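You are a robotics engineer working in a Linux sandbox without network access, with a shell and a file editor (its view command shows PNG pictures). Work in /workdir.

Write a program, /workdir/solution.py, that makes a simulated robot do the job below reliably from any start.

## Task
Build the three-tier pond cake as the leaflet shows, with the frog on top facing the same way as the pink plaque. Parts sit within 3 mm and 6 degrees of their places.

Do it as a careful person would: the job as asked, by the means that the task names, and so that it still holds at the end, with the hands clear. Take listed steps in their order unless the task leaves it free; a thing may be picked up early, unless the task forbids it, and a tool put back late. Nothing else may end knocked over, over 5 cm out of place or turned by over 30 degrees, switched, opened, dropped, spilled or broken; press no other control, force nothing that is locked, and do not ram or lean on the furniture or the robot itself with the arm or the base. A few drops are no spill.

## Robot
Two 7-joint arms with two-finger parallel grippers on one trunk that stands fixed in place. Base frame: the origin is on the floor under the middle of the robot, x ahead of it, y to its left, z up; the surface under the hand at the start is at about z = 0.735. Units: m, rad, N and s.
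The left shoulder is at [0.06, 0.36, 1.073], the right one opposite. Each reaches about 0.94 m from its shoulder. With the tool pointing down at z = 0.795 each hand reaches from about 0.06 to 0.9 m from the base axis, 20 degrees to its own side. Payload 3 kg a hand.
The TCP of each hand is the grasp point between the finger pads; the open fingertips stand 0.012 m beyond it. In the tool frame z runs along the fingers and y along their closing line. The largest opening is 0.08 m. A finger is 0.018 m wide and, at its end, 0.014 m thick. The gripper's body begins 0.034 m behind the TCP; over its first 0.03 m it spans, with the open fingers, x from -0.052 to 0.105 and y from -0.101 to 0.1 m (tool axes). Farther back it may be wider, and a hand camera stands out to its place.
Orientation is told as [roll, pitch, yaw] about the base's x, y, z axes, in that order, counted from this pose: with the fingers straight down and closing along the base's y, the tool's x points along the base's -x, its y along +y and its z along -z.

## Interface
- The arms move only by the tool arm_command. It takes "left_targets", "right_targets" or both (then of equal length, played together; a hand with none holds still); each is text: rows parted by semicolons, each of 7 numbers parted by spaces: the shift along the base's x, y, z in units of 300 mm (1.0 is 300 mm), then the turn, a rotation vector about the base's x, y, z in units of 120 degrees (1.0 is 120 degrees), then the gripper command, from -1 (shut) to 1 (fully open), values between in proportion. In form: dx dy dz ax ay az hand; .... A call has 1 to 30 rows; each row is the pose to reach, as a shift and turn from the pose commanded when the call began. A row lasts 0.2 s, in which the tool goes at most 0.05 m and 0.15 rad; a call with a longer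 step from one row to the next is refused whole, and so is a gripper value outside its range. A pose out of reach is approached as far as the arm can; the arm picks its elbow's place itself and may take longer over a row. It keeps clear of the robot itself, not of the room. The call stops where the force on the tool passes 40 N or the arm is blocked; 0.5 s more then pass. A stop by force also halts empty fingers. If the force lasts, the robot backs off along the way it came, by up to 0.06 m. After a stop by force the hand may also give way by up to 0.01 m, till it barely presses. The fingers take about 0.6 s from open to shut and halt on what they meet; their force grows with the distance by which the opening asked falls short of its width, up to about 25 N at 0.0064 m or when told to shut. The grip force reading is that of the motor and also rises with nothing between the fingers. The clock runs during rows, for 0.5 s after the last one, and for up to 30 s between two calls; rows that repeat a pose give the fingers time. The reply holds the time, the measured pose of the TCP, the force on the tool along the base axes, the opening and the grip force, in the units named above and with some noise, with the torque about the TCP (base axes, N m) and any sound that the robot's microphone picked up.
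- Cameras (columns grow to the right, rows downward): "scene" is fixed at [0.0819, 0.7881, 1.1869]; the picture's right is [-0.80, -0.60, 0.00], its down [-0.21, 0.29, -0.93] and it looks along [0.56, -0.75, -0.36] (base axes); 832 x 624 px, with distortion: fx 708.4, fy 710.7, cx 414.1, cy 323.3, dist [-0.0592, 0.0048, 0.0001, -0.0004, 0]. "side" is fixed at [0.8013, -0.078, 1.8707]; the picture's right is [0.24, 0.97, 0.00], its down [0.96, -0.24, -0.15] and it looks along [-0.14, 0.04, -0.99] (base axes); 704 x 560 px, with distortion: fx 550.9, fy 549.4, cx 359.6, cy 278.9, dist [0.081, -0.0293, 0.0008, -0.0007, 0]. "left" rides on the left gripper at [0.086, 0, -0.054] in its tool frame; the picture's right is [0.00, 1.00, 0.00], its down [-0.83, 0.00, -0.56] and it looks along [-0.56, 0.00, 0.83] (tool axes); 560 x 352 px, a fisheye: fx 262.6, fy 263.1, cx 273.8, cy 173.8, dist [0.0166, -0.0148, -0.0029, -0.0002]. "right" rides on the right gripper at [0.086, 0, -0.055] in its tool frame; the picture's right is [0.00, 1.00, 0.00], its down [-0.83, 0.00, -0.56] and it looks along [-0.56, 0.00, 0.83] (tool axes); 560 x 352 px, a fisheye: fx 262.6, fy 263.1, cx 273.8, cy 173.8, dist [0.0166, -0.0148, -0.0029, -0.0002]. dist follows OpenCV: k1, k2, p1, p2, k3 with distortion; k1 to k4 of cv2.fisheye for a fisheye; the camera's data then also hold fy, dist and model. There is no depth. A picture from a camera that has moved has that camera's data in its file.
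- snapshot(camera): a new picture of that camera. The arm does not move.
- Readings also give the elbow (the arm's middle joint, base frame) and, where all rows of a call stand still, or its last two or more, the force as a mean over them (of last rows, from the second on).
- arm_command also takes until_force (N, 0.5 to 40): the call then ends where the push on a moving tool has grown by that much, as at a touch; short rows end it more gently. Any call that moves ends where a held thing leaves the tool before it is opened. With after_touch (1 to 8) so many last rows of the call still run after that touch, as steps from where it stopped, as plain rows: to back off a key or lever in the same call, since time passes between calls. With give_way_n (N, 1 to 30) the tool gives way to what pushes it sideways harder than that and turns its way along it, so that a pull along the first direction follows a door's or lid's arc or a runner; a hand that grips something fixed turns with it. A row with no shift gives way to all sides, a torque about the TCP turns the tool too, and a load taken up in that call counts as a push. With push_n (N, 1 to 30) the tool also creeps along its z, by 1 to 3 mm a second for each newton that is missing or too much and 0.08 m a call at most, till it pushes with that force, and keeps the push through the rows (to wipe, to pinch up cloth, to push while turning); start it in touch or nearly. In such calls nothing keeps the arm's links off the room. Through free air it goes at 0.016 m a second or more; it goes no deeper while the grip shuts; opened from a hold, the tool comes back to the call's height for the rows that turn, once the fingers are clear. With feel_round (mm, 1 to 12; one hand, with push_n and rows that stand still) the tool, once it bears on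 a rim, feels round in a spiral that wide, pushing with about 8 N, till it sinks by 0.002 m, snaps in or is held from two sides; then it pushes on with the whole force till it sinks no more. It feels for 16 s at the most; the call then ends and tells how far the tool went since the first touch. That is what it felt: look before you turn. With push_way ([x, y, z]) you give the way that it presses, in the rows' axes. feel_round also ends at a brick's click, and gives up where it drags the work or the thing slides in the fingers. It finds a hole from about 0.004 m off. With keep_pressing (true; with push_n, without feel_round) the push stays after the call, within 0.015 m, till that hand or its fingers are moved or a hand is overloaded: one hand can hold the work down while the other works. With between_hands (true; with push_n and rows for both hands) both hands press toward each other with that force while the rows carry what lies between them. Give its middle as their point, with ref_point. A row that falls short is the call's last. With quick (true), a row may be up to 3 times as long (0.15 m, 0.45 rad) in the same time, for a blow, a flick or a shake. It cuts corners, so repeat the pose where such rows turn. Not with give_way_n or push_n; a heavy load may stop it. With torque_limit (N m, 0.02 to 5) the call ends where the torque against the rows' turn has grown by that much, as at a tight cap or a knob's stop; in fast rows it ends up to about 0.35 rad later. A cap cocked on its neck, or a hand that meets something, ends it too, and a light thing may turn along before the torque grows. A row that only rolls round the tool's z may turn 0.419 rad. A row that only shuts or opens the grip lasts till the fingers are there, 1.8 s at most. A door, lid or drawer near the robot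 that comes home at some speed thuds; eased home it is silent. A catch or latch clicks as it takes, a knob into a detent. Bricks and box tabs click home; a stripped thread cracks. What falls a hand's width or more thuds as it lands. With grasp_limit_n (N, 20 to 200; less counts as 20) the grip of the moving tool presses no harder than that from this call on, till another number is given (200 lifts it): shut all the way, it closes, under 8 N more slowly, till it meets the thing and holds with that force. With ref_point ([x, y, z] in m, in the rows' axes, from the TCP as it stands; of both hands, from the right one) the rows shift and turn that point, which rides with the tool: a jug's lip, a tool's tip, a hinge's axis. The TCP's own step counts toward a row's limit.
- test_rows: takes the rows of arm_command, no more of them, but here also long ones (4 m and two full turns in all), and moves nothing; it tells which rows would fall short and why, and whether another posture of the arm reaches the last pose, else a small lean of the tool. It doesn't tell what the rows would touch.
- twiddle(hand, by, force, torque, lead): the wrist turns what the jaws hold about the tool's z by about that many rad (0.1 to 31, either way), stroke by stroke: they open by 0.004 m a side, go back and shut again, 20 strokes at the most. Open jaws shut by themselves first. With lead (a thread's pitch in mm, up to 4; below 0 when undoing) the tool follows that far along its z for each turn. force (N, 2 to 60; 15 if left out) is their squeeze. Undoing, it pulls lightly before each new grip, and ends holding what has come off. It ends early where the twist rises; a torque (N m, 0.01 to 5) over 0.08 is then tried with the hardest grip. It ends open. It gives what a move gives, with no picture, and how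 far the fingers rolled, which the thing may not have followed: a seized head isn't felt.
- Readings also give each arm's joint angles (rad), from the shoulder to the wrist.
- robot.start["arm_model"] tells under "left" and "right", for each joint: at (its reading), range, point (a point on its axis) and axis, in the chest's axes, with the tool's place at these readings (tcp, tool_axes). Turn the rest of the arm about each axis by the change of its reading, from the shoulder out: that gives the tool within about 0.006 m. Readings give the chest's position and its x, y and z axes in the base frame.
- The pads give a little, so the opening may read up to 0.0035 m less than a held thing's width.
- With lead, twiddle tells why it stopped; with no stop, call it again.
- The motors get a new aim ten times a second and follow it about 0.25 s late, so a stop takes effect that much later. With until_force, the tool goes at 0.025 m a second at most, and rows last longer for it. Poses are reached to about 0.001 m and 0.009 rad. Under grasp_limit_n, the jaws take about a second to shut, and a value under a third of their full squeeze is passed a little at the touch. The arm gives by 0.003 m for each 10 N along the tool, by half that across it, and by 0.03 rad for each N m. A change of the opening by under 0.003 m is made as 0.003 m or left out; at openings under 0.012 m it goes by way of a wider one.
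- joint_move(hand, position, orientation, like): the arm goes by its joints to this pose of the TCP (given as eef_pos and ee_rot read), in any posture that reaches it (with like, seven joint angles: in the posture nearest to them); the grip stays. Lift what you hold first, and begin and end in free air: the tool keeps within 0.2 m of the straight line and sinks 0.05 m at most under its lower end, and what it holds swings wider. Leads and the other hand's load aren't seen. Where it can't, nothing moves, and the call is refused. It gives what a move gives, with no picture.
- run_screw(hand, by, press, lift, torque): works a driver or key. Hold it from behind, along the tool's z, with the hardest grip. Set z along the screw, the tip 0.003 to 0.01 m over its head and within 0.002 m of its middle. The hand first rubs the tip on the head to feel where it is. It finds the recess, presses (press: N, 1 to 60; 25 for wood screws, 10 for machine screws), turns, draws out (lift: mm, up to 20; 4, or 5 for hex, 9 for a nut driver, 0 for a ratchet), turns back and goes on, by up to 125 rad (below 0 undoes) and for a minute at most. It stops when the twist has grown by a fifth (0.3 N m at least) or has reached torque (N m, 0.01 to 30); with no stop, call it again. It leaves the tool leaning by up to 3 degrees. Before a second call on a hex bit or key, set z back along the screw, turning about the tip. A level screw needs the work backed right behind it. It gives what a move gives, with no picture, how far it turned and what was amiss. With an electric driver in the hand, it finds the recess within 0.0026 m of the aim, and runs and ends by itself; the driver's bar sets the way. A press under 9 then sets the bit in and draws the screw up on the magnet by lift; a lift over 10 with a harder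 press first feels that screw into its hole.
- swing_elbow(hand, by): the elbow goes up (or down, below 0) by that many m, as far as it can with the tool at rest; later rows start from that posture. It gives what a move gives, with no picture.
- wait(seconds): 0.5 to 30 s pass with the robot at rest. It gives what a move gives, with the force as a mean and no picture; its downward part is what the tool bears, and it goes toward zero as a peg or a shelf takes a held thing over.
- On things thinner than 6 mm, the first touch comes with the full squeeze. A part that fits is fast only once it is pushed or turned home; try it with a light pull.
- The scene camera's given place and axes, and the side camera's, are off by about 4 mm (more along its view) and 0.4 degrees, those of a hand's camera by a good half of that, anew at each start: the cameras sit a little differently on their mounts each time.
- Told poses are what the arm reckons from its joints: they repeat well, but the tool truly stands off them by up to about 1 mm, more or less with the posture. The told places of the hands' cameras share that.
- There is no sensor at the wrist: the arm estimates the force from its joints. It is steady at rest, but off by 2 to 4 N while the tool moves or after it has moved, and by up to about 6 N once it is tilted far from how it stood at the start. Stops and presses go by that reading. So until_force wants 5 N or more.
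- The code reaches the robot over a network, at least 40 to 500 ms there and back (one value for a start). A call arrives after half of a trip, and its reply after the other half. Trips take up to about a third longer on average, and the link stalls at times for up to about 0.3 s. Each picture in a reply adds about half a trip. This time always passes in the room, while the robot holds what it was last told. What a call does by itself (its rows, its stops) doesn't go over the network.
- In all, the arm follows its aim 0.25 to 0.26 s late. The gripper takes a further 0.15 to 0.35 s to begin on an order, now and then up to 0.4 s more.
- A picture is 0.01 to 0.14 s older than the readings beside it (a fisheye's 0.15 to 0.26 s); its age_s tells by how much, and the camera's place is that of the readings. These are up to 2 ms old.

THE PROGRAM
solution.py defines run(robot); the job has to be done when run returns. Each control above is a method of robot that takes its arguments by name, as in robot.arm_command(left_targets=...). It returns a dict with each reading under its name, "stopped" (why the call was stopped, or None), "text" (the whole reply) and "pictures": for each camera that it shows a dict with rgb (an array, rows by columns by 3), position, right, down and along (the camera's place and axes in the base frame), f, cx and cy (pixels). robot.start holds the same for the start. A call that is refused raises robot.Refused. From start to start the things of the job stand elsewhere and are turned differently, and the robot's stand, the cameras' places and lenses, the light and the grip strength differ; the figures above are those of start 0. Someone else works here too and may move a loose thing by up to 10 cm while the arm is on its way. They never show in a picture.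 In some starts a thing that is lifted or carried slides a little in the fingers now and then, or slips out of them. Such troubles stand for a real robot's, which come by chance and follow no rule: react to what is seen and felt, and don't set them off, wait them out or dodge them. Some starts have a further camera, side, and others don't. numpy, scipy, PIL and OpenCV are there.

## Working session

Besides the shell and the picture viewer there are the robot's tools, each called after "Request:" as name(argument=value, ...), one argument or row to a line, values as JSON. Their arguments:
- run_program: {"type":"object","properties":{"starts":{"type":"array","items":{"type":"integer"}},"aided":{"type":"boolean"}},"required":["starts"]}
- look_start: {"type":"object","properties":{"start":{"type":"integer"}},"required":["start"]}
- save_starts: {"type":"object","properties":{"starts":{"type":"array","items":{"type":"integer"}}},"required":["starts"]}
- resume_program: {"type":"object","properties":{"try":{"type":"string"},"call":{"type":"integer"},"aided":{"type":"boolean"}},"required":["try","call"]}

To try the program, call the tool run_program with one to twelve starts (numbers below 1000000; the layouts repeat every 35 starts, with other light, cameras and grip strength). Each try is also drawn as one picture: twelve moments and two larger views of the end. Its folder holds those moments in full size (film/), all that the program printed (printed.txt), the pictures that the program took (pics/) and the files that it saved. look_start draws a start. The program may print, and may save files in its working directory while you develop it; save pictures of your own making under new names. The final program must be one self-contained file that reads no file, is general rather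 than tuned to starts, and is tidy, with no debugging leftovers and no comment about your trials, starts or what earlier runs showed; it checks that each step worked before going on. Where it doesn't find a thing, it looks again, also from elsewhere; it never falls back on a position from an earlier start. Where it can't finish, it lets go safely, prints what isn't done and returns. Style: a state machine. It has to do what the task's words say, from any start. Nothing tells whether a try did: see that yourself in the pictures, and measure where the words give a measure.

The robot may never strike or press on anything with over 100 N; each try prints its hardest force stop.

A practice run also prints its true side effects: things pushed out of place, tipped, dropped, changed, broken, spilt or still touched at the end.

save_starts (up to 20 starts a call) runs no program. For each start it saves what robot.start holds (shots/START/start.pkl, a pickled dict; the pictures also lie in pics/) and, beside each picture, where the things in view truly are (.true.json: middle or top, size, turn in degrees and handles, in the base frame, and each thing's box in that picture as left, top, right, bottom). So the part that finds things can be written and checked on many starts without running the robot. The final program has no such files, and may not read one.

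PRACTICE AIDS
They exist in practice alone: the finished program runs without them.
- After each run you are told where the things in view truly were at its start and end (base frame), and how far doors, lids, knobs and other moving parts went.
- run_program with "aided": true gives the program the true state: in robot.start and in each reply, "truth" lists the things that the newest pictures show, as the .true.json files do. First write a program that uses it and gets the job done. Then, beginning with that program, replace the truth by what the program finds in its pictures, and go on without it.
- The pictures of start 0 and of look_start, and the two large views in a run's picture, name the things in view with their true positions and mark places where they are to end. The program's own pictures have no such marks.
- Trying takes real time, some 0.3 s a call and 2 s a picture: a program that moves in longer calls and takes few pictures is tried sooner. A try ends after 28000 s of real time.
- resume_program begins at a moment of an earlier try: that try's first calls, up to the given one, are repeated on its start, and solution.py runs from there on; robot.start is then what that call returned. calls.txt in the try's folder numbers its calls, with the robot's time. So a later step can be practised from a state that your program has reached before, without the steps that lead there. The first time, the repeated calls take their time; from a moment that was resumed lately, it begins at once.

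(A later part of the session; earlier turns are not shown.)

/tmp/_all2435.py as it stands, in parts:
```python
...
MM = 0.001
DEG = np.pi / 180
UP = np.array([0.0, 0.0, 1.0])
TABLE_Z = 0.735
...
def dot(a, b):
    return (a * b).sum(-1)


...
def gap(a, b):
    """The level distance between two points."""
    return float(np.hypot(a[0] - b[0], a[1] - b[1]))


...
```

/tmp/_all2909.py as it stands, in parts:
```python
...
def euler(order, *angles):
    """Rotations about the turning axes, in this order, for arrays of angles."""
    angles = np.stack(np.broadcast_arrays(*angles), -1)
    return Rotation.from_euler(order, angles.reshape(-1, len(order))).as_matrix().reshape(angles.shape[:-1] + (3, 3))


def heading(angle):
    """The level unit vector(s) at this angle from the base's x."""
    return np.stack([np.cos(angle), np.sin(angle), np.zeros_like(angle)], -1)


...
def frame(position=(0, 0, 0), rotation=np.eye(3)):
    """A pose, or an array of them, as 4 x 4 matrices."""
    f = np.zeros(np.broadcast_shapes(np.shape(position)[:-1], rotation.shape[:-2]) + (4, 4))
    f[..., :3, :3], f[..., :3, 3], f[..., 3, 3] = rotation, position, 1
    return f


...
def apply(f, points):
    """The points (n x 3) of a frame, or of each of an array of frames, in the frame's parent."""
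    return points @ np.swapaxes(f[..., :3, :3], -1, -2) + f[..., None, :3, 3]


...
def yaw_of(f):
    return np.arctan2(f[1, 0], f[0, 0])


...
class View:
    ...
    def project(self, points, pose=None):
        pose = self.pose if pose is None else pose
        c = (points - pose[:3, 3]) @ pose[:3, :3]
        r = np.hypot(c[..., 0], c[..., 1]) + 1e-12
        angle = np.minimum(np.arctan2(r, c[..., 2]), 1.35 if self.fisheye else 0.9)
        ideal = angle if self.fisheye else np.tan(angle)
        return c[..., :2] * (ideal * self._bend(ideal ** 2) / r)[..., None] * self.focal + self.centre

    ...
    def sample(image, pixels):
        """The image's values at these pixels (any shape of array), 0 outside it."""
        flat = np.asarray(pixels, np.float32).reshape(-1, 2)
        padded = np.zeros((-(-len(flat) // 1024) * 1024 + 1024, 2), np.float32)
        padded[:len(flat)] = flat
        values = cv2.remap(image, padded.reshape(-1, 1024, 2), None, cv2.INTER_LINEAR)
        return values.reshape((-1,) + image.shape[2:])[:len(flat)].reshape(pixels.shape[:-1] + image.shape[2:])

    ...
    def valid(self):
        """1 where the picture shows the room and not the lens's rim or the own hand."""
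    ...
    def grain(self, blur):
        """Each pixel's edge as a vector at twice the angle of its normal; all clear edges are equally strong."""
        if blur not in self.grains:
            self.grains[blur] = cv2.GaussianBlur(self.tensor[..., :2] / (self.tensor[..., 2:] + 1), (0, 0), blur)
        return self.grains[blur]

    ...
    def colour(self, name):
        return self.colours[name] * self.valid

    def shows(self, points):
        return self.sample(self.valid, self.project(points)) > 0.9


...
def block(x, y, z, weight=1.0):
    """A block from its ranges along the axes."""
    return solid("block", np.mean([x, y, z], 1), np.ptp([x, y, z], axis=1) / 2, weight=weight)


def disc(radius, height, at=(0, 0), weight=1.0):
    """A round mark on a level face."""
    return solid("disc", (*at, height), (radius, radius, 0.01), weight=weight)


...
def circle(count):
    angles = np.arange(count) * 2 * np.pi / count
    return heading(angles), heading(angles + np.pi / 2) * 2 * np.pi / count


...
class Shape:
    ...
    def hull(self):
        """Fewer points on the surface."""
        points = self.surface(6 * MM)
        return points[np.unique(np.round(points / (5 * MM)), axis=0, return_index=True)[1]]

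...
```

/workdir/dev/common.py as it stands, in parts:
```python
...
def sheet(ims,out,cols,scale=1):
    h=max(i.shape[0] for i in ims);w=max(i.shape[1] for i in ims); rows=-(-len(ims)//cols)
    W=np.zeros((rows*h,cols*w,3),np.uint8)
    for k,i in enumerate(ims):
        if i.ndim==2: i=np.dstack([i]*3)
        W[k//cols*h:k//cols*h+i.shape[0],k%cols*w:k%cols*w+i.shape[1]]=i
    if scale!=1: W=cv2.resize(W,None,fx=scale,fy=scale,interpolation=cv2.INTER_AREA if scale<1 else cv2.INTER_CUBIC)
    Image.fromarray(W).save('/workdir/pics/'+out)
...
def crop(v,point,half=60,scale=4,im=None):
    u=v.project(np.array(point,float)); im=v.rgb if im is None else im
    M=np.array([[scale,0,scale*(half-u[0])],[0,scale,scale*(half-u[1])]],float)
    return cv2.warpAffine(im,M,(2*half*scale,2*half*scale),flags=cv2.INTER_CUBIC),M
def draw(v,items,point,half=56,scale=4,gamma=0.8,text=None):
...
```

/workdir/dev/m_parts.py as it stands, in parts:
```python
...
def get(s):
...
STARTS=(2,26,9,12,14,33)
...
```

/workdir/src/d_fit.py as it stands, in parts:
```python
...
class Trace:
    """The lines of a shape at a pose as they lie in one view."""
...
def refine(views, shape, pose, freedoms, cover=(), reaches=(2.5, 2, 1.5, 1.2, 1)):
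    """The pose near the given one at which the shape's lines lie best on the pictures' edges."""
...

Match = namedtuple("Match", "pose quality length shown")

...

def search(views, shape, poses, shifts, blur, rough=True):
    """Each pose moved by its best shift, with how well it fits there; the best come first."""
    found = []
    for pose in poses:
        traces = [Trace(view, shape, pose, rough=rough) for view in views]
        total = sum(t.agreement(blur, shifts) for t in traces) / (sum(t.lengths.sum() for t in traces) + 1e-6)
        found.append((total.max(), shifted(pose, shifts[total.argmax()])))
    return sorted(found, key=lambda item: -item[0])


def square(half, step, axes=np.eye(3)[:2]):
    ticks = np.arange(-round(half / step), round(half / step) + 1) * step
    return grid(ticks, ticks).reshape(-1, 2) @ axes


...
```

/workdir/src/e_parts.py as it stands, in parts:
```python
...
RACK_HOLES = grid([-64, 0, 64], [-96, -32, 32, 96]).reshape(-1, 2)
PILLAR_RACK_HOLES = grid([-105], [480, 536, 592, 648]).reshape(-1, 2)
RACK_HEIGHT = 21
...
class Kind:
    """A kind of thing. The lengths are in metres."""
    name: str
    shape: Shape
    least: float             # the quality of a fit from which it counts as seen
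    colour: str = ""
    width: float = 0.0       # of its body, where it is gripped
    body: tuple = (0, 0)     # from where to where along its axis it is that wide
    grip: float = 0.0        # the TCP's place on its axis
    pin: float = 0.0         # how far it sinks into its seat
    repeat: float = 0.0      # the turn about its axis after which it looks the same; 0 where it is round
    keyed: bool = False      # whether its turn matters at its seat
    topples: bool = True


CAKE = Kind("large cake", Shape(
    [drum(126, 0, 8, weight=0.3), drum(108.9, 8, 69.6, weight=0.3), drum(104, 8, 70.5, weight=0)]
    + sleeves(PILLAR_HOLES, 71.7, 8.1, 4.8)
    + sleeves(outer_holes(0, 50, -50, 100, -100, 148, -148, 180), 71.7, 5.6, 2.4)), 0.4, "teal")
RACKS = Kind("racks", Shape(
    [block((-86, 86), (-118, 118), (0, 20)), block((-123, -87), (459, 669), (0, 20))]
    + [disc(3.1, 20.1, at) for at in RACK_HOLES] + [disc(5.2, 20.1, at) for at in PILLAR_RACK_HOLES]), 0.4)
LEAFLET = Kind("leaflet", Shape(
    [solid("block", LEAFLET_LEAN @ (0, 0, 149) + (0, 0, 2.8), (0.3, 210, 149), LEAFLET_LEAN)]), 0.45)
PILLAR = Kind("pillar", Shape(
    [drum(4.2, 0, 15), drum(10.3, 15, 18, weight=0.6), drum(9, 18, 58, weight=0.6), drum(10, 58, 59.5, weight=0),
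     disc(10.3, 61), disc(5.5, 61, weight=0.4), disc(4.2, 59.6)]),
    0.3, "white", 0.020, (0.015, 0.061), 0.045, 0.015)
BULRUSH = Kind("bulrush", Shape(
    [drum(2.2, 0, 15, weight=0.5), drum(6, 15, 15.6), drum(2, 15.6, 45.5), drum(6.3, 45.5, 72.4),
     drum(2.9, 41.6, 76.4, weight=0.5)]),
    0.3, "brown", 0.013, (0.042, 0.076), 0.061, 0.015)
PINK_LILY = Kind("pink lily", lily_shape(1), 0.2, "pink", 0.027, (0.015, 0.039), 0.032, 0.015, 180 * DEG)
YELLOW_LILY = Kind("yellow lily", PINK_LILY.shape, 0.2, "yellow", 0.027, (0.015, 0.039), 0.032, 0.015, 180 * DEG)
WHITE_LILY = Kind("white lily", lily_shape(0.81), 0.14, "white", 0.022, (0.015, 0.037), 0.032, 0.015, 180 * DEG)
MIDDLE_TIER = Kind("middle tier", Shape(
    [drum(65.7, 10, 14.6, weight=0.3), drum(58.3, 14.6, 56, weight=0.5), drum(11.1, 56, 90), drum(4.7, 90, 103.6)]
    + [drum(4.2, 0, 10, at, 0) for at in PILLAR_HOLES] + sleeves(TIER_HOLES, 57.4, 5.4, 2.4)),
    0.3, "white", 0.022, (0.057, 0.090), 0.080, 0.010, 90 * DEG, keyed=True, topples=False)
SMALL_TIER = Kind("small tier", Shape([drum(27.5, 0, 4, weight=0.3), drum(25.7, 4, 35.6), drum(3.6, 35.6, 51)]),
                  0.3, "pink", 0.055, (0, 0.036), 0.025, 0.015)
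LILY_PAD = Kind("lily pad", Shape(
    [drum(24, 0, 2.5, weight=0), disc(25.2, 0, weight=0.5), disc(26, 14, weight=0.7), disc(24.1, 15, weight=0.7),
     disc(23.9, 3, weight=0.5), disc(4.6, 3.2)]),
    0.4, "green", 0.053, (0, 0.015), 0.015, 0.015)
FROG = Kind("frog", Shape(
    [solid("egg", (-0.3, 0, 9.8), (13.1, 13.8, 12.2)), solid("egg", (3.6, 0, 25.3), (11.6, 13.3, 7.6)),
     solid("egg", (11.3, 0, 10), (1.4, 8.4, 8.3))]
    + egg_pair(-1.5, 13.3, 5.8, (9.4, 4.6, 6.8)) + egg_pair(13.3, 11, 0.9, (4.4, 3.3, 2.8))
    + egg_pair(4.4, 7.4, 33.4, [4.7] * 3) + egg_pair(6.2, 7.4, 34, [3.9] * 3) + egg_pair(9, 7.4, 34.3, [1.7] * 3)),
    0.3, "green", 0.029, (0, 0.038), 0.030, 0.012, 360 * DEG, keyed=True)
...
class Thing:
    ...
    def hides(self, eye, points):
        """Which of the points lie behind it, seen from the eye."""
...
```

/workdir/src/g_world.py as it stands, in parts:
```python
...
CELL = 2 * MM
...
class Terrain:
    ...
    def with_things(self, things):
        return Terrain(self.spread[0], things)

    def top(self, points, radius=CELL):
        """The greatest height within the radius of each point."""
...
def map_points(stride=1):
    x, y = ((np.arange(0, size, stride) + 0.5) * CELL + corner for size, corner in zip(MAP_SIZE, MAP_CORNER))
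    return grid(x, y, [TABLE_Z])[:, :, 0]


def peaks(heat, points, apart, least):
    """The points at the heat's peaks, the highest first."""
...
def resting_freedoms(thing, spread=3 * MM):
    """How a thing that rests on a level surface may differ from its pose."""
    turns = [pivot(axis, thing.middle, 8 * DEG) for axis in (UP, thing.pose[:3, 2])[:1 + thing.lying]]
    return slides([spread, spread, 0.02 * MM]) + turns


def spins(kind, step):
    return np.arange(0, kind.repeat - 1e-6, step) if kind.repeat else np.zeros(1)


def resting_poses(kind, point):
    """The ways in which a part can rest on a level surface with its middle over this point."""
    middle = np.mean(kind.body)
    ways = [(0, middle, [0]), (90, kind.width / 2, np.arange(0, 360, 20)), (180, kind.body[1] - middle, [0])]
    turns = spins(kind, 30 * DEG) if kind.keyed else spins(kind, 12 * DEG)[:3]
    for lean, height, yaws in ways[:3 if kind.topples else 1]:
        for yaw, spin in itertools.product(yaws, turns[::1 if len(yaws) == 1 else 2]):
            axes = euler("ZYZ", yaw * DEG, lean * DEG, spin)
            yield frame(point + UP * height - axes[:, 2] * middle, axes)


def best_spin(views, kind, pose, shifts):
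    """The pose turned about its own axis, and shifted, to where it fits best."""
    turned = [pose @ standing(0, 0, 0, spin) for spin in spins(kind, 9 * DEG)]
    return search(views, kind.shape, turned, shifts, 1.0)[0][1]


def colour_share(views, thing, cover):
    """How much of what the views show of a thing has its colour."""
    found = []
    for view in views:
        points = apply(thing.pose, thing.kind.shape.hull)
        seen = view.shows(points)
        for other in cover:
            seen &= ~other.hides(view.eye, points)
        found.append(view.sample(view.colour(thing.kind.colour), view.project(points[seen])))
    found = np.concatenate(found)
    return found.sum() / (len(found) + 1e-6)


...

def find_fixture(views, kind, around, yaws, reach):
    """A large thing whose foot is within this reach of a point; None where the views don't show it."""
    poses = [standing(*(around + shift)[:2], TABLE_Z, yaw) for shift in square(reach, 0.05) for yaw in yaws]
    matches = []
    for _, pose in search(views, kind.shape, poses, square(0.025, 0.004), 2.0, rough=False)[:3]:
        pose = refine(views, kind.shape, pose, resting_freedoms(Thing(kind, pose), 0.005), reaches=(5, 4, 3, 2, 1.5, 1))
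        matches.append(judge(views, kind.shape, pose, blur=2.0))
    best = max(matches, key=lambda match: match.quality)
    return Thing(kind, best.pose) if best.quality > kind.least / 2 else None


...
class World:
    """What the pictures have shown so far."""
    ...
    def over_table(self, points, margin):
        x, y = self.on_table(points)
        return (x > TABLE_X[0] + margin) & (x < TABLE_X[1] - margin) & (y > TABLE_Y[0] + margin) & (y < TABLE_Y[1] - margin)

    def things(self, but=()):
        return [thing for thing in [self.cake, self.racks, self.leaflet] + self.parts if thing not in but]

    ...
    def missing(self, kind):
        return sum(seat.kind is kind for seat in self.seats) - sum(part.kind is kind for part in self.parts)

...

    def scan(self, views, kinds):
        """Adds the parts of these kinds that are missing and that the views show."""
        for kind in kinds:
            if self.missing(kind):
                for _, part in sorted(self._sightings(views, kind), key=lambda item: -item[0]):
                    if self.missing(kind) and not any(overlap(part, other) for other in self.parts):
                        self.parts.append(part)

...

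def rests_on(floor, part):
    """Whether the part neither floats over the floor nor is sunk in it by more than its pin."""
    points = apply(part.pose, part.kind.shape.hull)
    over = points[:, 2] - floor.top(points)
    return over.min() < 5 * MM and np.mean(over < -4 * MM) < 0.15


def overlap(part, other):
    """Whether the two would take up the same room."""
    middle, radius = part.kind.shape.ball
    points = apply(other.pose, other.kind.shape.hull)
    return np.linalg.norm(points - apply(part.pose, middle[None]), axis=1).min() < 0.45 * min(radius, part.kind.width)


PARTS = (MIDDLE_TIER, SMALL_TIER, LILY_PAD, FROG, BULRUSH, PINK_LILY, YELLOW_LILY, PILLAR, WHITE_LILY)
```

View /workdir/pics/o.png

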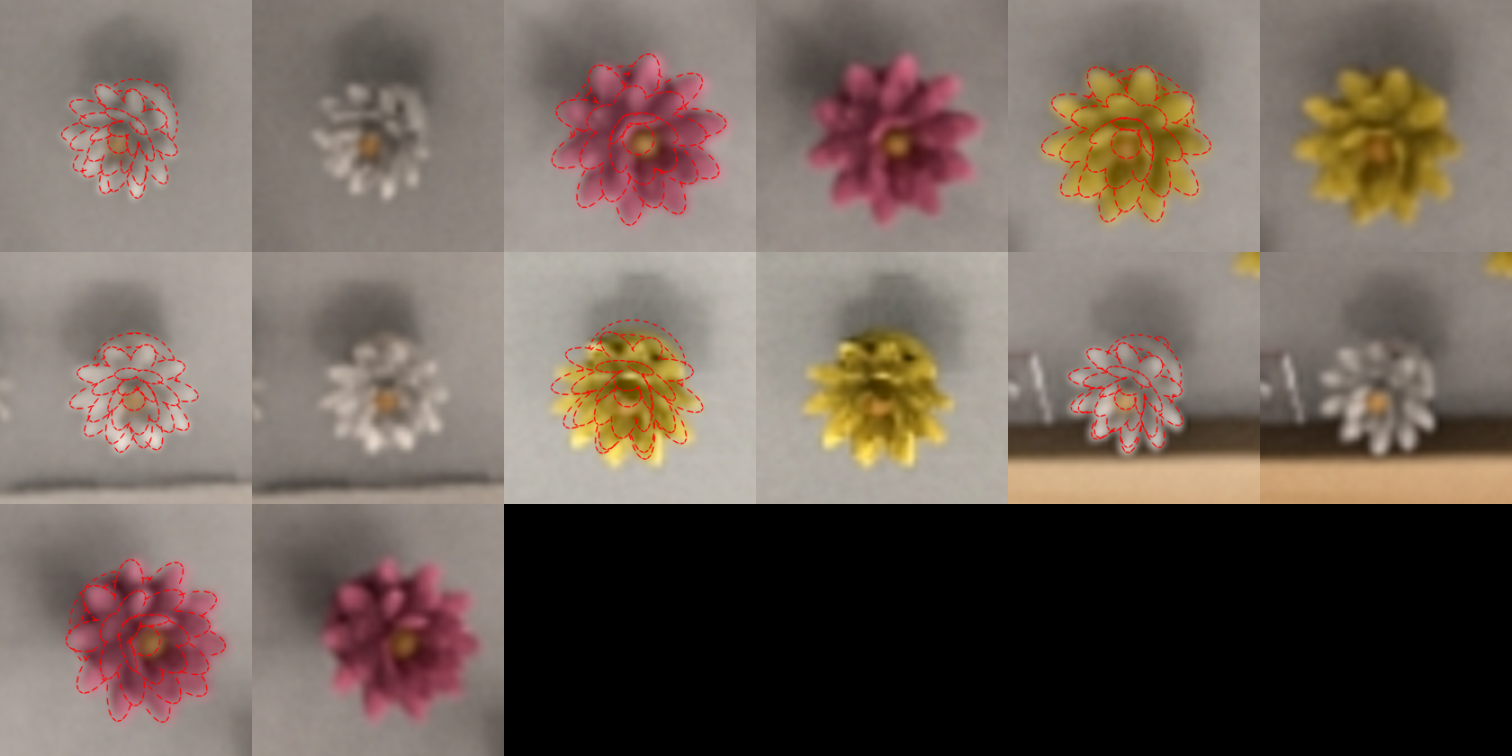

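```bash
cd /workdir; python - <<'E'
p='src/d_fit.py'; s=open(p).read()
a=s.index("Match = namedtuple"); b=s.index("def search(")
s=s[:a]+'''Match = namedtuple("Match", "pose quality shown")


def judge(views, shape, pose, cover=(), blur=0.7):
    """The share of the shape's lines that the pictures bear out, in their worst direction, and the share in sight."""
    traces = [Trace(view, shape, pose, cover) for view in views]
    borne = np.concatenate([dot(t.view.sample(t.view.grain(blur), t.pixels), t.doubled) for t in traces])
    directions = heading(np.arange(8) * np.pi / 8)[:, :2]
    weights = np.concatenate([t.lengths[:, None] * (t.normals @ directions.T) ** 2 for t in traces])
    return Match(pose, (borne @ weights / (weights.sum(0) + 1)).min(),
                 max(t.lengths.sum() / (t.whole.sum() + 1e-6) for t in traces))


'''+s[b:]
open(p,'w').write(s)

p='src/e_parts.py'; s=open(p).read()
s=s.replace('''    + [disc(3.1, 20.1, at) for at in RACK_HOLES] + [disc(5.2, 20.1, at) for at in PILLAR_RACK_HOLES]), 0.4)''',
'''    + [block((x - 11, x + 11), (y - 11, y + 11), (0, 2), 0.2) for x, y in ((-97, 0), (97, 0), (-134, 564), (-76, 564))]
    + [disc(3.1, 20.1, at) for at in RACK_HOLES] + [disc(5.2, 20.1, at) for at in PILLAR_RACK_HOLES]), 0.4)''')
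s=s.replace("    topples: bool = True\n","    topples: bool = True\n    sight: float = 0.4       # the distance up to which a picture tells how it lies\n")
s=s.replace("0.032, 0.015, 180 * DEG)","0.032, 0.015, 180 * DEG, sight=0.21)")
open(p,'w').write(s)

p='src/g_world.py'; s=open(p).read()
a=s.index("def resting_poses"); b=s.index("def best_spin")
s=s[:a]+'''def resting_poses(kind, point):
    """For each way in which a part can rest on a level surface, its poses with its middle over this point."""
    middle = np.mean(kind.body)
    ways = [(0, middle, [0]), (90, kind.width / 2, np.arange(0, 360, 15)), (180, kind.body[1] - middle, [0])]
    turns = spins(kind, 20 * DEG) if kind.keyed else spins(kind, 9 * DEG)[:4]
    for lean, height, yaws in ways[:3 if kind.topples else 1]:
        axes = [euler("ZYZ", yaw * DEG, lean * DEG, spin) for yaw in yaws for spin in turns[::1 + (len(yaws) > 1)]]
        yield [frame(point + UP * height - a[:, 2] * middle, a) for a in axes]


'''+s[b:]
a=s.index("def colour_share"); b=s.index("def find_fixture")
s=s[:a]+'''def in_sight(view, points, cover):
    seen = view.shows(points)
    for thing in cover:
        seen &= ~thing.hides(view.eye, points)
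    return seen


def colour_share(view, part, cover):
    """How much of what the view shows of a part has its colour."""
    points = apply(part.pose, part.kind.shape.hull)
    found = view.sample(view.colour(part.kind.colour), view.project(points[in_sight(view, points, cover)]))
    return found.sum() / (len(found) + 1e-6)


'''+s[b:]
a=s.index("    def scan(self"); b=s.index("def rests_on")
s=s[:a]+'''    def floor(self):
        """The surfaces on which a loose part may rest."""
        return self.furniture.with_things([self.racks, self.cake] + [part for part in self.parts if part.kind is MIDDLE_TIER])

    def _unexplained(self, view):
        """A mask of the pixels that show no known thing, but for the bare tops of the racks and the cake."""
        mask = view.valid.copy()

        def fill(pose, points, value):
            cv2.fillConvexPoly(mask, cv2.convexHull(np.round(view.project(apply(pose, points))).astype(np.int32)), value)

        fill(self.cake.pose, CAKE.shape.hull, 0)
        fill(self.cake.pose, circle(36)[0] * 0.104 + UP * 0.07, 1)
        for thing in (self.cake, self.racks):
            for pixel in Trace(view, thing.kind.shape, thing.pose).pixels:
                cv2.circle(mask, np.round(pixel).astype(int), 4, 0, -1)
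        for thing in [self.leaflet] + self.parts:
            fill(thing.pose, thing.kind.shape.hull, 0)
        return mask * view.valid

    def spots(self, views, kind):
        """The places on the floor where the views show something new of a part's colour, the likeliest first."""
        points = map_points(2)
        points[..., 2] = self.floor().top(points)
        lifted = points + UP * (0.025 if kind.topples and kind is not BULRUSH else 0.8 * kind.grip)
        total, weights = 0, 0.1
        for view in views:
            free, pixels = self._unexplained(view), view.project(lifted)
            cue = view.colour(kind.colour) * (3 * view.busy if kind.colour == "white" else 1)
            weight = view.sample(free, pixels) * (0.25 / np.linalg.norm(lifted - view.eye, axis=-1)) ** 4
            total, weights = total + weight * view.sample(cue, pixels), weights + weight
        heat = ndimage.gaussian_filter(total / weights, max(kind.width, 0.02) / (8 * CELL))
        heat *= self.over_table(points, 0.005) & (points[..., 2] < TABLE_Z + 0.2)
        return list(itertools.islice(peaks(heat, points, 0.025, 0.06), 25))

    def clear_views(self, views, spot, distance):
        """The views that show the room over a spot from within this distance, the nearest first."""
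        room = spot + UP * 0.02 + square(0.012, 0.012)
        near = sorted(views, key=lambda view: np.linalg.norm(view.eye - spot))
        return [view for view in near if np.linalg.norm(view.eye - spot - UP * 0.02) < distance
                and in_sight(view, room, [self.cake, self.leaflet] + self.parts).mean() > 0.7]

    def taken(self, spot):
        return any(gap(part.middle, spot) < part.kind.width / 2 + 0.004 and abs(part.middle[2] - spot[2]) < 0.06
                   for part in self.parts)

    def identify(self, view, kind, spot):
        """The part of this kind that the view shows at a spot, and how well; or None."""
        floor, cover, shape = self.floor(), self.things(), kind.shape
        holes = apply(self.racks.pose, np.c_[np.r_[RACK_HOLES, PILLAR_RACK_HOLES], np.full(16, RACK_HEIGHT)] * MM)
        poses = [frame(hole - UP * kind.pin) for hole in holes if gap(hole, spot) < 0.04 and kind.width < 0.028]
        shifts = square(0.012 + kind.width / 4 + 0.02 * (not kind.topples), 2 * MM)
        for z in {TABLE_Z, round(float(spot[2]), 3)}:
            for way in resting_poses(kind, np.r_[spot[:2], z]):
                poses += [pose for _, pose in search([view], shape, way, shifts, 1.2)[:1 + len(way) // 20]]
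        best = None
        for pose in poses:
            pose = best_spin([view], kind, pose, square(2 * MM, 1 * MM))
            part = Thing(kind, refine([view], shape, pose, resting_freedoms(Thing(kind, pose)), cover))
            match = judge([view], shape, part.pose, cover)
            if (match.shown > 0.4 and match.quality > (best[0] if best else kind.least) and rests_on(floor, part)
                    and colour_share(view, part, cover) > 0.4):
                best = match.quality, part
        return best

    def add(self, sightings):
        """Takes in the best of these sightings as far as parts of their kind are missing."""
        for _, part in sorted(filter(None, sightings), key=lambda sighting: -sighting[0]):
            if self.missing(part.kind) and not any(overlap(part, other) for other in self.parts):
                self.parts.append(part)


'''+s[b:]
open(p,'w').write(s)
E
cat > dev/t_scan.py <<'E'
from m_parts import *
NAME={'cake pillar':PILLAR,'lily pad':LILY_PAD,'middle cake tier':MIDDLE_TIER,'pink sugar lily':PINK_LILY,'small cake tier':SMALL_TIER,'sugar frog':FROG,'white sugar lily':WHITE_LILY,'yellow sugar lily':YELLOW_LILY}
for k in PARTS: k.least=0.05
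for s in [int(a) for a in sys.argv[1:]] or STARTS:
    V,L,fit,pose,M=get(s)
    ov=[v for v in V if v.tag[0]=='overview']
    cake=Thing(CAKE,fit)
    racks=find_fixture(ov,RACKS,cake.pose[:3,3]+[0,-0.285,0],[0],0.05)
    leaf=find_fixture(ov,LEAFLET,racks.pose[:3,3]+[0.19,0.03,0],np.arange(-20,21,4)*DEG,0.05)
    print(s,[(np.r_[x.pose[:2,3]*1000,yaw_of(x.pose)/DEG],round(judge(ov,x.kind.shape,x.pose,blur=2.0).quality,2)) for x in(cake,racks,leaf)])
    W=World(cake,racks,leaf)
    vs=[v for v in V if v.tag[0] in('survey',)]; cl=[v for v in V if v.tag[0] in('close',)]
    T=[]
    for v in V:
        for t in v.truth:
            if t['name'] in NAME and not any(gap(t['centre'],u['centre'])<0.003 for u in T): T.append(t)
    for kind in PARTS:
        t0=time.time(); spots=W.spots(vs,kind); out=[]; S=[]
        for sp in spots:
            near=W.clear_views(vs+(cl if kind.sight<0.3 else []),sp,kind.sight+0.04)
            tt=min([t for t in T if NAME[t['name']] is kind],key=lambda t:gap(t['centre'],sp),default=None)
            d=gap(tt['centre'],sp) if tt else 0
            if not near: out.append(f'[noview {d*1000:.0f}]' if d<0.03 else '.'); continue
            r=W.identify(near[0],kind,sp); S.append(r)
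            if not r: out.append(f'[none {d*1000:.0f}]' if d<0.03 else 'x'); continue
            q,p=r
            c=apply(p.pose,np.array([[0,0,p.kind.shape.hull[:,2].max()/2]]))[0]
            e=gap(tt['centre'],c) if tt else 0
            tilt=np.degrees(np.arccos(np.clip(p.pose[2,2],-1,1)))
            out.append(f"{q:.2f}/{tilt:.0f}"+(f"(OK{e*1000:.0f})" if e<0.006 and (not tt or abs(tilt-tt['tilt'])<20) else f"(BAD{e*1000:.0f},{tt['tilt']})" if d<0.03 else ''))
        W.add(S)
        print('  ',kind.name,'MISSING' if W.missing(kind) else '',f'{time.time()-t0:.1f}s',' '.join(out))
E
cd dev; (python t_scan.py 2 26 9 > /tmp/a.txt 2>&1 &  python t_scan.py 12 14 33 > /tmp/b.txt 2>&1; wait); cat /tmp/a.txt /tmp/b.txt
```

```text
2 [(array([ 569.1,   26.2, -177. ]), np.float64(0.4)), (array([ 583. , -263.8,   -0.1]), np.float64(0.38)), (array([ 770.7, -228.8,    2.6]), np.float64(0.49))]
   middle tier  11.0s x 0.09/0 x 0.11/0 0.14/0 0.10/0 0.11/0 x 0.49/0(OK4) x 0.09/0 0.08/0 0.12/0 0.10/0 0.08/0 0.11/0 0.09/0 0.49/0(OK4) x x 0.06/0 x 0.06/0 0.10/0 x
   small tier  7.9s 0.66/0(OK0) 0.66/0(OK0) 0.66/0(OK0) x 0.66/0(OK0) x 0.66/0(OK0) x 0.66/0(OK0) 0.66/0(OK0) x 0.25/180 0.31/180 x x x x x x x x x x x x
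   lily pad  7.2s 0.82/0(OK1) 0.38/180 0.82/0(OK1) 0.82/0(OK1) 0.82/0(OK1) 0.82/0(OK1) 0.80/0(OK1) 0.38/180 0.38/180 0.38/180 0.81/0(OK1) 0.82/0(OK1) 0.38/180 0.26/0 0.24/180
   frog  4.7s 0.29/0(BAD8,0) 0.23/90 0.31/0(OK2) 0.29/180(BAD6,0)
   bulrush  2.6s 0.52/0(OK0) 0.69/0(OK0) 0.57/0(OK0) [none 0] [none 0] 0.52/0(OK0) 0.52/0(OK0)
   pink lily MISSING 6.3s 0.21/90 [noview 4] [noview 4] [noview 22] [noview 22] [noview 22] [noview 23] 0.11/180 . x [noview 27] . . [noview 27] . 0.21/90 x
   yellow lily MISSING 4.2s 0.42/0(OK2) [noview 1] 0.42/0(OK2) 0.21/0(OK1) x [noview 25] [noview 27]
   pillar  8.3s 0.30/90 0.18/90 0.12/0 0.19/0 0.49/0(OK1) 0.68/0(OK2) 0.61/0(OK1) 0.62/0(OK1) 0.61/0(OK1) 0.68/0(OK2) 0.56/0(OK2) 0.22/0 x 0.49/0(OK1) 0.24/0 0.14/90 0.14/0 0.10/0 x 0.30/90 0.30/180 0.24/0 0.11/90 0.36/90 0.09/0
   white lily  11.9s 0.20/90(BAD19,0) 0.15/90 [noview 4] [noview 8] 0.14/180 0.09/90 . 0.22/90 0.15/90 0.18/90(BAD21,0) . x 0.13/90(BAD35,0) . [noview 22] 0.15/90 . 0.06/90 0.10/90 0.20/90(BAD19,0) . [noview 21] . 0.08/90 x
26 [(array([734. ,  21.2, 179.9]), np.float64(0.34)), (array([ 732.2, -264.6,   -0. ]), np.float64(0.3)), (array([ 886.6, -255.3,    0.9]), np.float64(0.44))]
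   middle tier  6.9s x 0.09/0 x 0.08/0 0.07/0 0.07/0 x x x 0.18/0 0.11/0 x . 0.57/0(OK4) 0.17/0 0.58/0(OK2) 0.09/0 x 0.57/0(OK4) 0.09/0 x 0.09/0 x 0.06/0 0.57/0(OK4)
   small tier  8.3s 0.68/0(OK2) x x x 0.68/0(OK2) 0.68/0(OK2) 0.68/0(OK2) 0.68/0(OK2) 0.68/0(OK2) x 0.36/180 x x x x x 0.68/0(OK2) x x 0.34/180 x x x x x
   lily pad  6.1s 0.86/0(OK3) 0.39/0 0.86/0(OK3) 0.86/0(OK3) 0.86/0(OK3) 0.86/0(OK3) 0.86/0(OK3) 0.39/0 0.40/0 0.39/0 0.39/0 0.40/0 0.35/0 0.40/180 0.71/0(OK3) 0.71/0(OK3)
   frog  4.9s 0.41/0(OK2) 0.41/0(OK2) 0.37/180(BAD7,0) 0.37/180(BAD7,0)
   bulrush  3.9s 0.64/0(OK0) 0.59/0(OK0) 0.53/0(OK0) [none 0] [none 0] [none 0] 0.53/0(OK0)
   pink lily MISSING 10.3s . 0.41/0(OK1) 0.32/0(OK2) x 0.32/0(OK2) x 0.33/0(OK2) . . 0.10/0(OK4) [none 25] . 0.15/90 x 0.15/90(BAD16,0) . 0.27/0(OK3) 0.13/90(BAD12,0)
   yellow lily  6.4s 0.42/0(OK2) 0.42/0(OK2) 0.42/0(OK2) [none 23] x [none 25] [none 26] 0.42/0(OK2) 0.11/90(BAD16,0)
   pillar  8.1s 0.22/180 0.21/0 0.20/180 0.18/90 0.58/0(OK4) 0.21/0 0.28/90 0.24/0 0.26/90(BAD21,90) 0.21/0 0.58/0(OK1) 0.59/0(OK1) 0.58/0(OK1) 0.22/90(OK1) 0.38/0 0.24/0 0.18/90 x 0.30/0 0.06/0 0.21/0(BAD16,0) 0.25/0 0.38/0 0.26/90 0.16/90
   white lily  18.3s 0.10/90(BAD6,0) 0.45/180(BAD6,180) 0.16/90(BAD20,0) 0.44/0 0.20/180 0.17/90 0.21/90 0.09/180 0.24/90 0.45/180(BAD6,180) 0.27/90 0.14/90 0.18/90 . 0.13/90 . 0.15/90 0.10/90 0.10/180 0.15/90(BAD2,0) 0.15/90 0.09/90 0.05/90 0.15/90(BAD33,0) 0.26/90
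9 [(array([684.7, -78.7, 179.9]), np.float64(0.39)), (array([ 682.6, -362.7,   -0.1]), np.float64(0.33)), (array([ 888.4, -306.5,   -7.8]), np.float64(0.51))]
   middle tier  7.1s 0.14/0 0.16/0 x x x 0.08/0 0.15/0 0.09/0 x x 0.59/0(OK3) 0.09/0 0.59/0(OK3) 0.12/0 0.06/0 0.17/0 x 0.59/0(OK3) x x 0.10/0 x x x x
   small tier  6.5s 0.67/0(OK3) 0.67/0(OK3) 0.67/0(OK3) x 0.67/0(OK3) x 0.67/0(OK3) x 0.67/0(OK3) 0.67/0(OK3) 0.36/180 0.52/90 x x x x x x x x x x x x 0.36/180
   lily pad  5.2s 0.76/180(BAD2,0) x 0.76/180(BAD2,0) 0.78/90 0.76/180 0.76/180(BAD2,0) 0.76/180(BAD2,0) x 0.78/90 x x 0.71/90 x x x 0.40/90 0.75/90
   frog  12.4s 0.39/0(OK2) 0.25/90 0.23/90 0.23/180 0.30/90(BAD10,0) 0.25/90(BAD7,0) 0.25/90 0.15/90 0.24/180 0.22/90 0.39/0(OK2)
   bulrush  3.2s 0.67/0(OK0) 0.62/0(OK0) 0.59/0(OK0) [none 0] [none 0] 0.59/0(OK0) 0.62/0(OK0)
   pink lily  8.0s 0.44/0(OK3) 0.36/0(OK2) 0.43/90 0.36/0(OK2) 0.18/90 0.21/90(BAD24,0) . 0.19/90(BAD19,0) 0.12/90(BAD17,0) . 0.18/90(BAD21,0) 0.17/90(BAD15,0) .
   yellow lily  5.0s 0.36/0(OK2) 0.42/0(OK2) 0.06/90(BAD34,0) 0.36/0(OK2) [none 24] 0.16/90(BAD5,0) 0.06/90(BAD34,0) 0.22/90(BAD14,0)
   pillar  7.9s 0.18/180 0.24/180 0.14/180 0.28/0 0.79/0(OK2) 0.67/0(OK1) 0.60/0(OK1) 0.57/0(OK0) 0.67/0(OK2) 0.79/0(OK2) 0.23/180 0.22/90 0.60/0(OK1) 0.67/0(OK1) 0.26/90 0.36/0 0.23/90 . 0.23/0 0.19/0 0.17/0 0.16/90 x x 0.18/90
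   white lily  20.4s 0.13/90 0.24/0(OK2) 0.25/0(OK0) 0.18/90(BAD17,0) 0.17/90 0.16/90 0.15/90 0.14/90 0.07/90 0.09/180 0.14/90 0.15/180 0.14/90 0.09/90 0.09/180 0.16/90(BAD17,0) 0.12/90(BAD8,0) 0.09/90 x 0.18/90 0.15/90 0.12/90 0.11/90 x 0.15/90
12 [(array([585.8, -29.8, 179.9]), np.float64(0.41)), (array([ 583.8, -313.8,   -0.1]), np.float64(0.38)), (array([ 773.5, -245. ,  -11.8]), np.float64(0.55))]
   middle tier  9.9s x 0.09/0 0.05/0 x 0.09/0 0.08/0 0.10/0 x x 0.47/0(OK3) x 0.06/0 0.57/0(OK3) x x x 0.08/0 0.09/0 0.09/0 x 0.10/0 x 0.11/0 0.10/0 x
   small tier  9.1s 0.66/180(BAD2,0) x 0.66/180(BAD2,0) x 0.66/180 x 0.66/180(BAD2,0) 0.66/180 0.66/180 0.66/180 0.66/0(OK2) x x x 0.21/90 x x x x x x x x 0.14/0 x
   lily pad  6.4s 0.84/180(BAD2,0) 0.29/0 0.84/180(BAD2,0) 0.84/180(BAD2,0) 0.84/180(BAD2,0) 0.84/180 0.68/180 x 0.29/0 0.84/180(BAD2,0) 0.29/0 0.29/0 0.64/180 0.29/0 0.33/0(OK5) x
   frog  7.7s 0.39/180(BAD6,0) 0.38/0(OK1) 0.33/90(BAD9,0) 0.39/180(BAD5,0) 0.39/180(BAD5,0) 0.35/90
   bulrush  3.1s 0.66/0(OK0) 0.60/0(OK0) 0.63/0(OK0) [none 0] [none 0] 0.60/0(OK0) [none 0]
   pink lily MISSING 9.9s . 0.39/0(OK2) [noview 4] [noview 22] . x . 0.39/0(OK2) . [noview 26] [noview 26] 0.41/0(OK3) 0.39/0(OK2) x 0.39/0(OK2)
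   yellow lily MISSING 0.6s [noview 1] [noview 1] [noview 26] [noview 24] [noview 26] [noview 25]
   pillar  8.2s 0.15/90 0.17/0 0.20/180 0.24/90 0.63/0(OK1) 0.60/0(OK2) 0.62/0(OK0) 0.59/0(OK2) 0.17/180 0.17/90 0.38/180(BAD11,0) 0.59/0(OK2) 0.12/0 0.19/180 0.12/180 0.12/90 0.60/0(OK2) 0.24/90 0.22/90 0.11/90(BAD20,0) 0.14/180 0.11/180 0.20/90 0.16/180 0.59/0(OK2)
   white lily  12.4s 0.16/90(BAD13,0) 0.24/0(OK3) . 0.18/0(OK2) 0.21/90 . . 0.12/90 . 0.14/180(BAD13,0) . 0.14/90(BAD43,0) . . . . 0.24/0(OK3) 0.11/90 . 0.11/90 0.15/90 0.15/180 0.18/90 0.08/90 .
14 [(array([636. ,  20.4, 180. ]), np.float64(0.41)), (array([ 635.4, -263.8,   -0.1]), np.float64(0.32)), (array([ 815.5, -258.9,   -0.4]), np.float64(0.53))]
   middle tier  10.4s x x 0.10/0 x 0.17/0 x 0.58/0(OK4) 0.11/0 x 0.11/0 0.11/0 0.10/0 x 0.09/0 x x 0.52/0(OK4) 0.12/0 x x x x x x 0.17/0
   small tier  8.0s x x x [none 22] [none 22] x [none 14] 0.17/90 [none 15] [none 26] x x x x [none 16] x x x x x x x x x x
   lily pad  6.0s 0.73/90(BAD16,0) x 0.70/180 0.70/180(BAD0,0) 0.73/90 0.73/90 0.73/90(BAD16,0) 0.70/180 x x x x x 0.56/90 0.67/180 0.67/180 x 0.70/180 0.39/90
   frog  13.8s 0.42/180(BAD5,0) 0.35/0 0.36/90 0.19/90 0.31/90 0.31/90(BAD4,0) x 0.30/89 x 0.42/180(BAD5,0) 0.39/0(OK3) .
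   bulrush  2.2s 0.54/0(OK0) 0.68/0(OK0) 0.60/0(OK0) [none 0] [none 0]
   pink lily  15.8s 0.40/0(OK3) . 0.14/90 0.12/90 0.06/90 0.28/0 0.13/90 x 0.40/0(OK3) 0.40/0(OK3) 0.08/90 . 0.08/90 0.06/90 x x [none 25] 0.14/90 x 0.06/90 0.11/90 x
   yellow lily  5.0s 0.42/0(OK2) 0.39/90(OK1) 0.18/90(BAD11,90) 0.33/0(OK3) 0.47/0(OK2) 0.16/90
   pillar  8.0s 0.29/0 0.23/180 0.18/180 0.16/90 0.65/0(OK1) 0.73/0(OK1) 0.73/0(OK1) 0.75/0(OK1) 0.65/0(OK1) 0.34/90 0.52/0(OK1) 0.75/0(OK1) 0.32/90 0.18/0 0.42/0 0.22/90 0.14/90 0.52/0(OK1) 0.16/90 0.14/180 0.22/180 0.19/180 0.18/0 0.16/180 0.08/180
   white lily  18.2s 0.21/180 0.16/0(OK3) 0.19/0(BAD8,0) 0.22/90(OK3) 0.11/90 0.28/90 . 0.13/90(BAD34,0) 0.12/90 0.25/90(OK3) 0.13/90 0.10/90 0.12/90 0.28/90 0.15/90 0.12/90(BAD15,0) 0.14/180 0.22/90(BAD17,90) 0.13/90 x . . 0.21/180 0.12/90 x
33 [(array([684.5,  20.5, 179.9]), np.float64(0.38)), (array([ 683.3, -264.1,   -0.1]), np.float64(0.34)), (array([ 878.2, -260.2,    8.8]), np.float64(0.53))]
   middle tier  8.6s x x 0.14/0 0.07/0 0.09/0 x 0.07/0 x x 0.07/0 x 0.63/0(OK2) 0.09/0 0.05/0 x x x x x x 0.09/0 0.08/0 0.63/0(OK2) x 0.06/0
   small tier  6.9s 0.65/0(OK2) x 0.65/0(OK2) x 0.65/0(OK2) 0.65/0(OK2) x 0.65/0(OK2) 0.52/0(OK4) x x x 0.34/180 0.49/90 x 0.36/180 x x x x x x x 0.34/180 x
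   lily pad  5.6s 0.79/180(BAD1,0) x 0.79/180 0.79/180(BAD1,0) 0.79/180(BAD1,0) 0.79/180 0.79/180(BAD1,0) 0.70/180 x 0.19/0 x 0.39/180 0.33/180 x x 0.09/0
   frog  4.9s 0.38/180(BAD7,0) 0.24/90 0.38/180(BAD7,0) 0.38/90(BAD1,0)
   bulrush  3.0s 0.57/0(OK0) 0.60/0(OK0) 0.66/0(OK0) [none 0] 0.57/0(OK0) 0.57/0(OK0) 0.60/0(OK0)
   pink lily  10.9s 0.32/0(OK1) 0.45/90 0.31/0(OK1) 0.19/0(OK1) 0.22/90(BAD15,0) 0.28/90 0.18/90 0.20/90(BAD12,0) 0.26/0(OK1) 0.19/90 0.32/0(OK1) 0.08/90(BAD31,0) 0.15/90(BAD13,0) 0.45/90 0.31/0(OK1)
   yellow lily  4.5s 0.38/0(OK1) 0.41/0(OK1) 0.18/90(BAD13,0) [none 26] 0.17/90(BAD7,0) 0.38/0(OK1) 0.09/180(BAD20,0)
   pillar  8.7s 0.26/0 0.12/180 0.18/180 0.14/90 0.47/0(OK1) 0.15/90(BAD6,90) 0.47/0(OK1) 0.13/90 0.53/0(OK3) 0.54/0(OK1) 0.28/180 0.30/180 0.09/0 0.14/90 0.23/90 0.15/0(BAD29,90) 0.27/0 0.15/180 0.22/0 0.18/90 0.20/180 x 0.12/90 0.18/0 0.14/0
   white lily  11.0s 0.19/90(BAD12,0) 0.23/0 0.39/0(OK1) 0.27/0(OK1) 0.20/90 0.07/90 0.08/90 0.24/90 0.21/90 0.24/90 x 0.21/180 0.19/180 0.14/90(BAD11,0) 0.16/90(BAD14,0) 0.18/0 0.10/90 . 0.05/0 . 0.20/0 0.17/90 0.19/90 0.19/90 0.16/90(BAD13,0)
```

```bash
cd /workdir/dev; cat > t_dbg.py <<'E'
from m_parts import *
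NAME={'cake pillar':PILLAR,'lily pad':LILY_PAD,'middle cake tier':MIDDLE_TIER,'pink sugar lily':PINK_LILY,'small cake tier':SMALL_TIER,'sugar frog':FROG,'white sugar lily':WHITE_LILY,'yellow sugar lily':YELLOW_LILY}
ims=[]
for s in STARTS:
    V,L,fit,pose,M=get(s)
    for v in V:
        if v.tag[0]!='close': continue
        t=[t for t in v.truth if gap(t['centre'],v.tag[2])<0.003]
        if not t or t[0]['tilt']<5: continue
        t=t[0]; kind=NAME[t['name']]; print(s,t)
        c=np.array(t['centre']); res=[]
        for way in resting_poses(kind,np.r_[c[:2],0.735]):
            for q,p in search([v],kind.shape,way,square(0.016,2*MM),1.2)[:3]:
                p=best_spin([v],kind,p,square(2*MM,1*MM)); p=refine([v],kind.shape,p,resting_freedoms(Thing(kind,p)))
                res.append((judge([v],kind.shape,p).quality,q,p))
        print('   ',round(np.linalg.norm(v.eye-c),2),[(round(a,2),round(float(b),2),int(np.degrees(np.arccos(np.clip(p[2,2],-1,1))))) for a,b,p in res])
        ims+=[draw(v,[(kind.shape,max(res,key=lambda r:r[0])[2])],c,64,3),crop(v,c,64,3)[0]]
sheet(ims,'o.png',4)
E
python t_dbg.py | sed 's/np.float64//g'
```

```text
26 {'name': 'cake pillar', 'centre': [0.653, 0.449, 0.745], 'size': [0.02, 0.02, 0.061], 'yaw': 169.0, 'tilt': 90, 'foot_top_z': [0.731, 0.758]}
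    0.17 [((0.14), 0.15, 0), ((0.44), 0.37, 90), ((0.04), 0.29, 89), ((0.34), 0.27, 89), ((0.18), 0.21, 180)]
26 {'name': 'white sugar lily', 'centre': [0.664, -0.466, 0.753], 'size': [0.022, 0.022, 0.037], 'yaw': 7.0, 'tilt': 180, 'foot_top_z': [0.735, 0.772]}
    0.18 [((0.06), 0.07, 0), ((0.06), 0.06, 0), ((0.06), 0.06, 0), ((0.15), 0.18, 89), ((0.09), 0.14, 89), ((0.06), 0.14, 89), ((0.45), 0.36, 180), ((0.45), 0.3, 180), ((0.45), 0.26, 180)]
14 {'name': 'yellow sugar lily', 'centre': [0.722, -0.116, 0.748], 'size': [0.027, 0.027, 0.039], 'yaw': 10.0, 'tilt': 90, 'foot_top_z': [0.731, 0.765]}
    0.16 [((0.09), 0.11, 0), ((0.03), 0.09, 0), ((0.09), 0.08, 0), ((0.16), 0.2, 90), ((0.16), 0.2, 89), ((0.19), 0.2, 89), ((0.12), 0.1, 180), ((0.09), 0.1, 180), ((0.12), 0.1, 179)]
14 {'name': 'white sugar lily', 'centre': [0.785, -0.248, 0.746], 'size': [0.022, 0.022, 0.037], 'yaw': -68.0, 'tilt': 90, 'foot_top_z': [0.731, 0.762]}
    0.17 [((-0.12), 0.1, 0), ((0.03), 0.09, 0), ((-0.13), 0.07, 0), ((0.25), 0.24, 89), ((0.18), 0.24, 89), ((0.2), 0.22, 89), ((0.06), 0.11, 180), ((0.08), 0.11, 179), ((0.08), 0.11, 180)]
33 {'name': 'cake pillar', 'centre': [0.636, 0.355, 0.745], 'size': [0.02, 0.02, 0.061], 'yaw': -71.0, 'tilt': 90, 'foot_top_z': [0.732, 0.758]}
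    0.2 [((0.13), 0.21, 0), ((0.55), 0.44, 90), ((0.36), 0.33, 89), ((0.32), 0.26, 89), ((0.07), 0.28, 180)]
```

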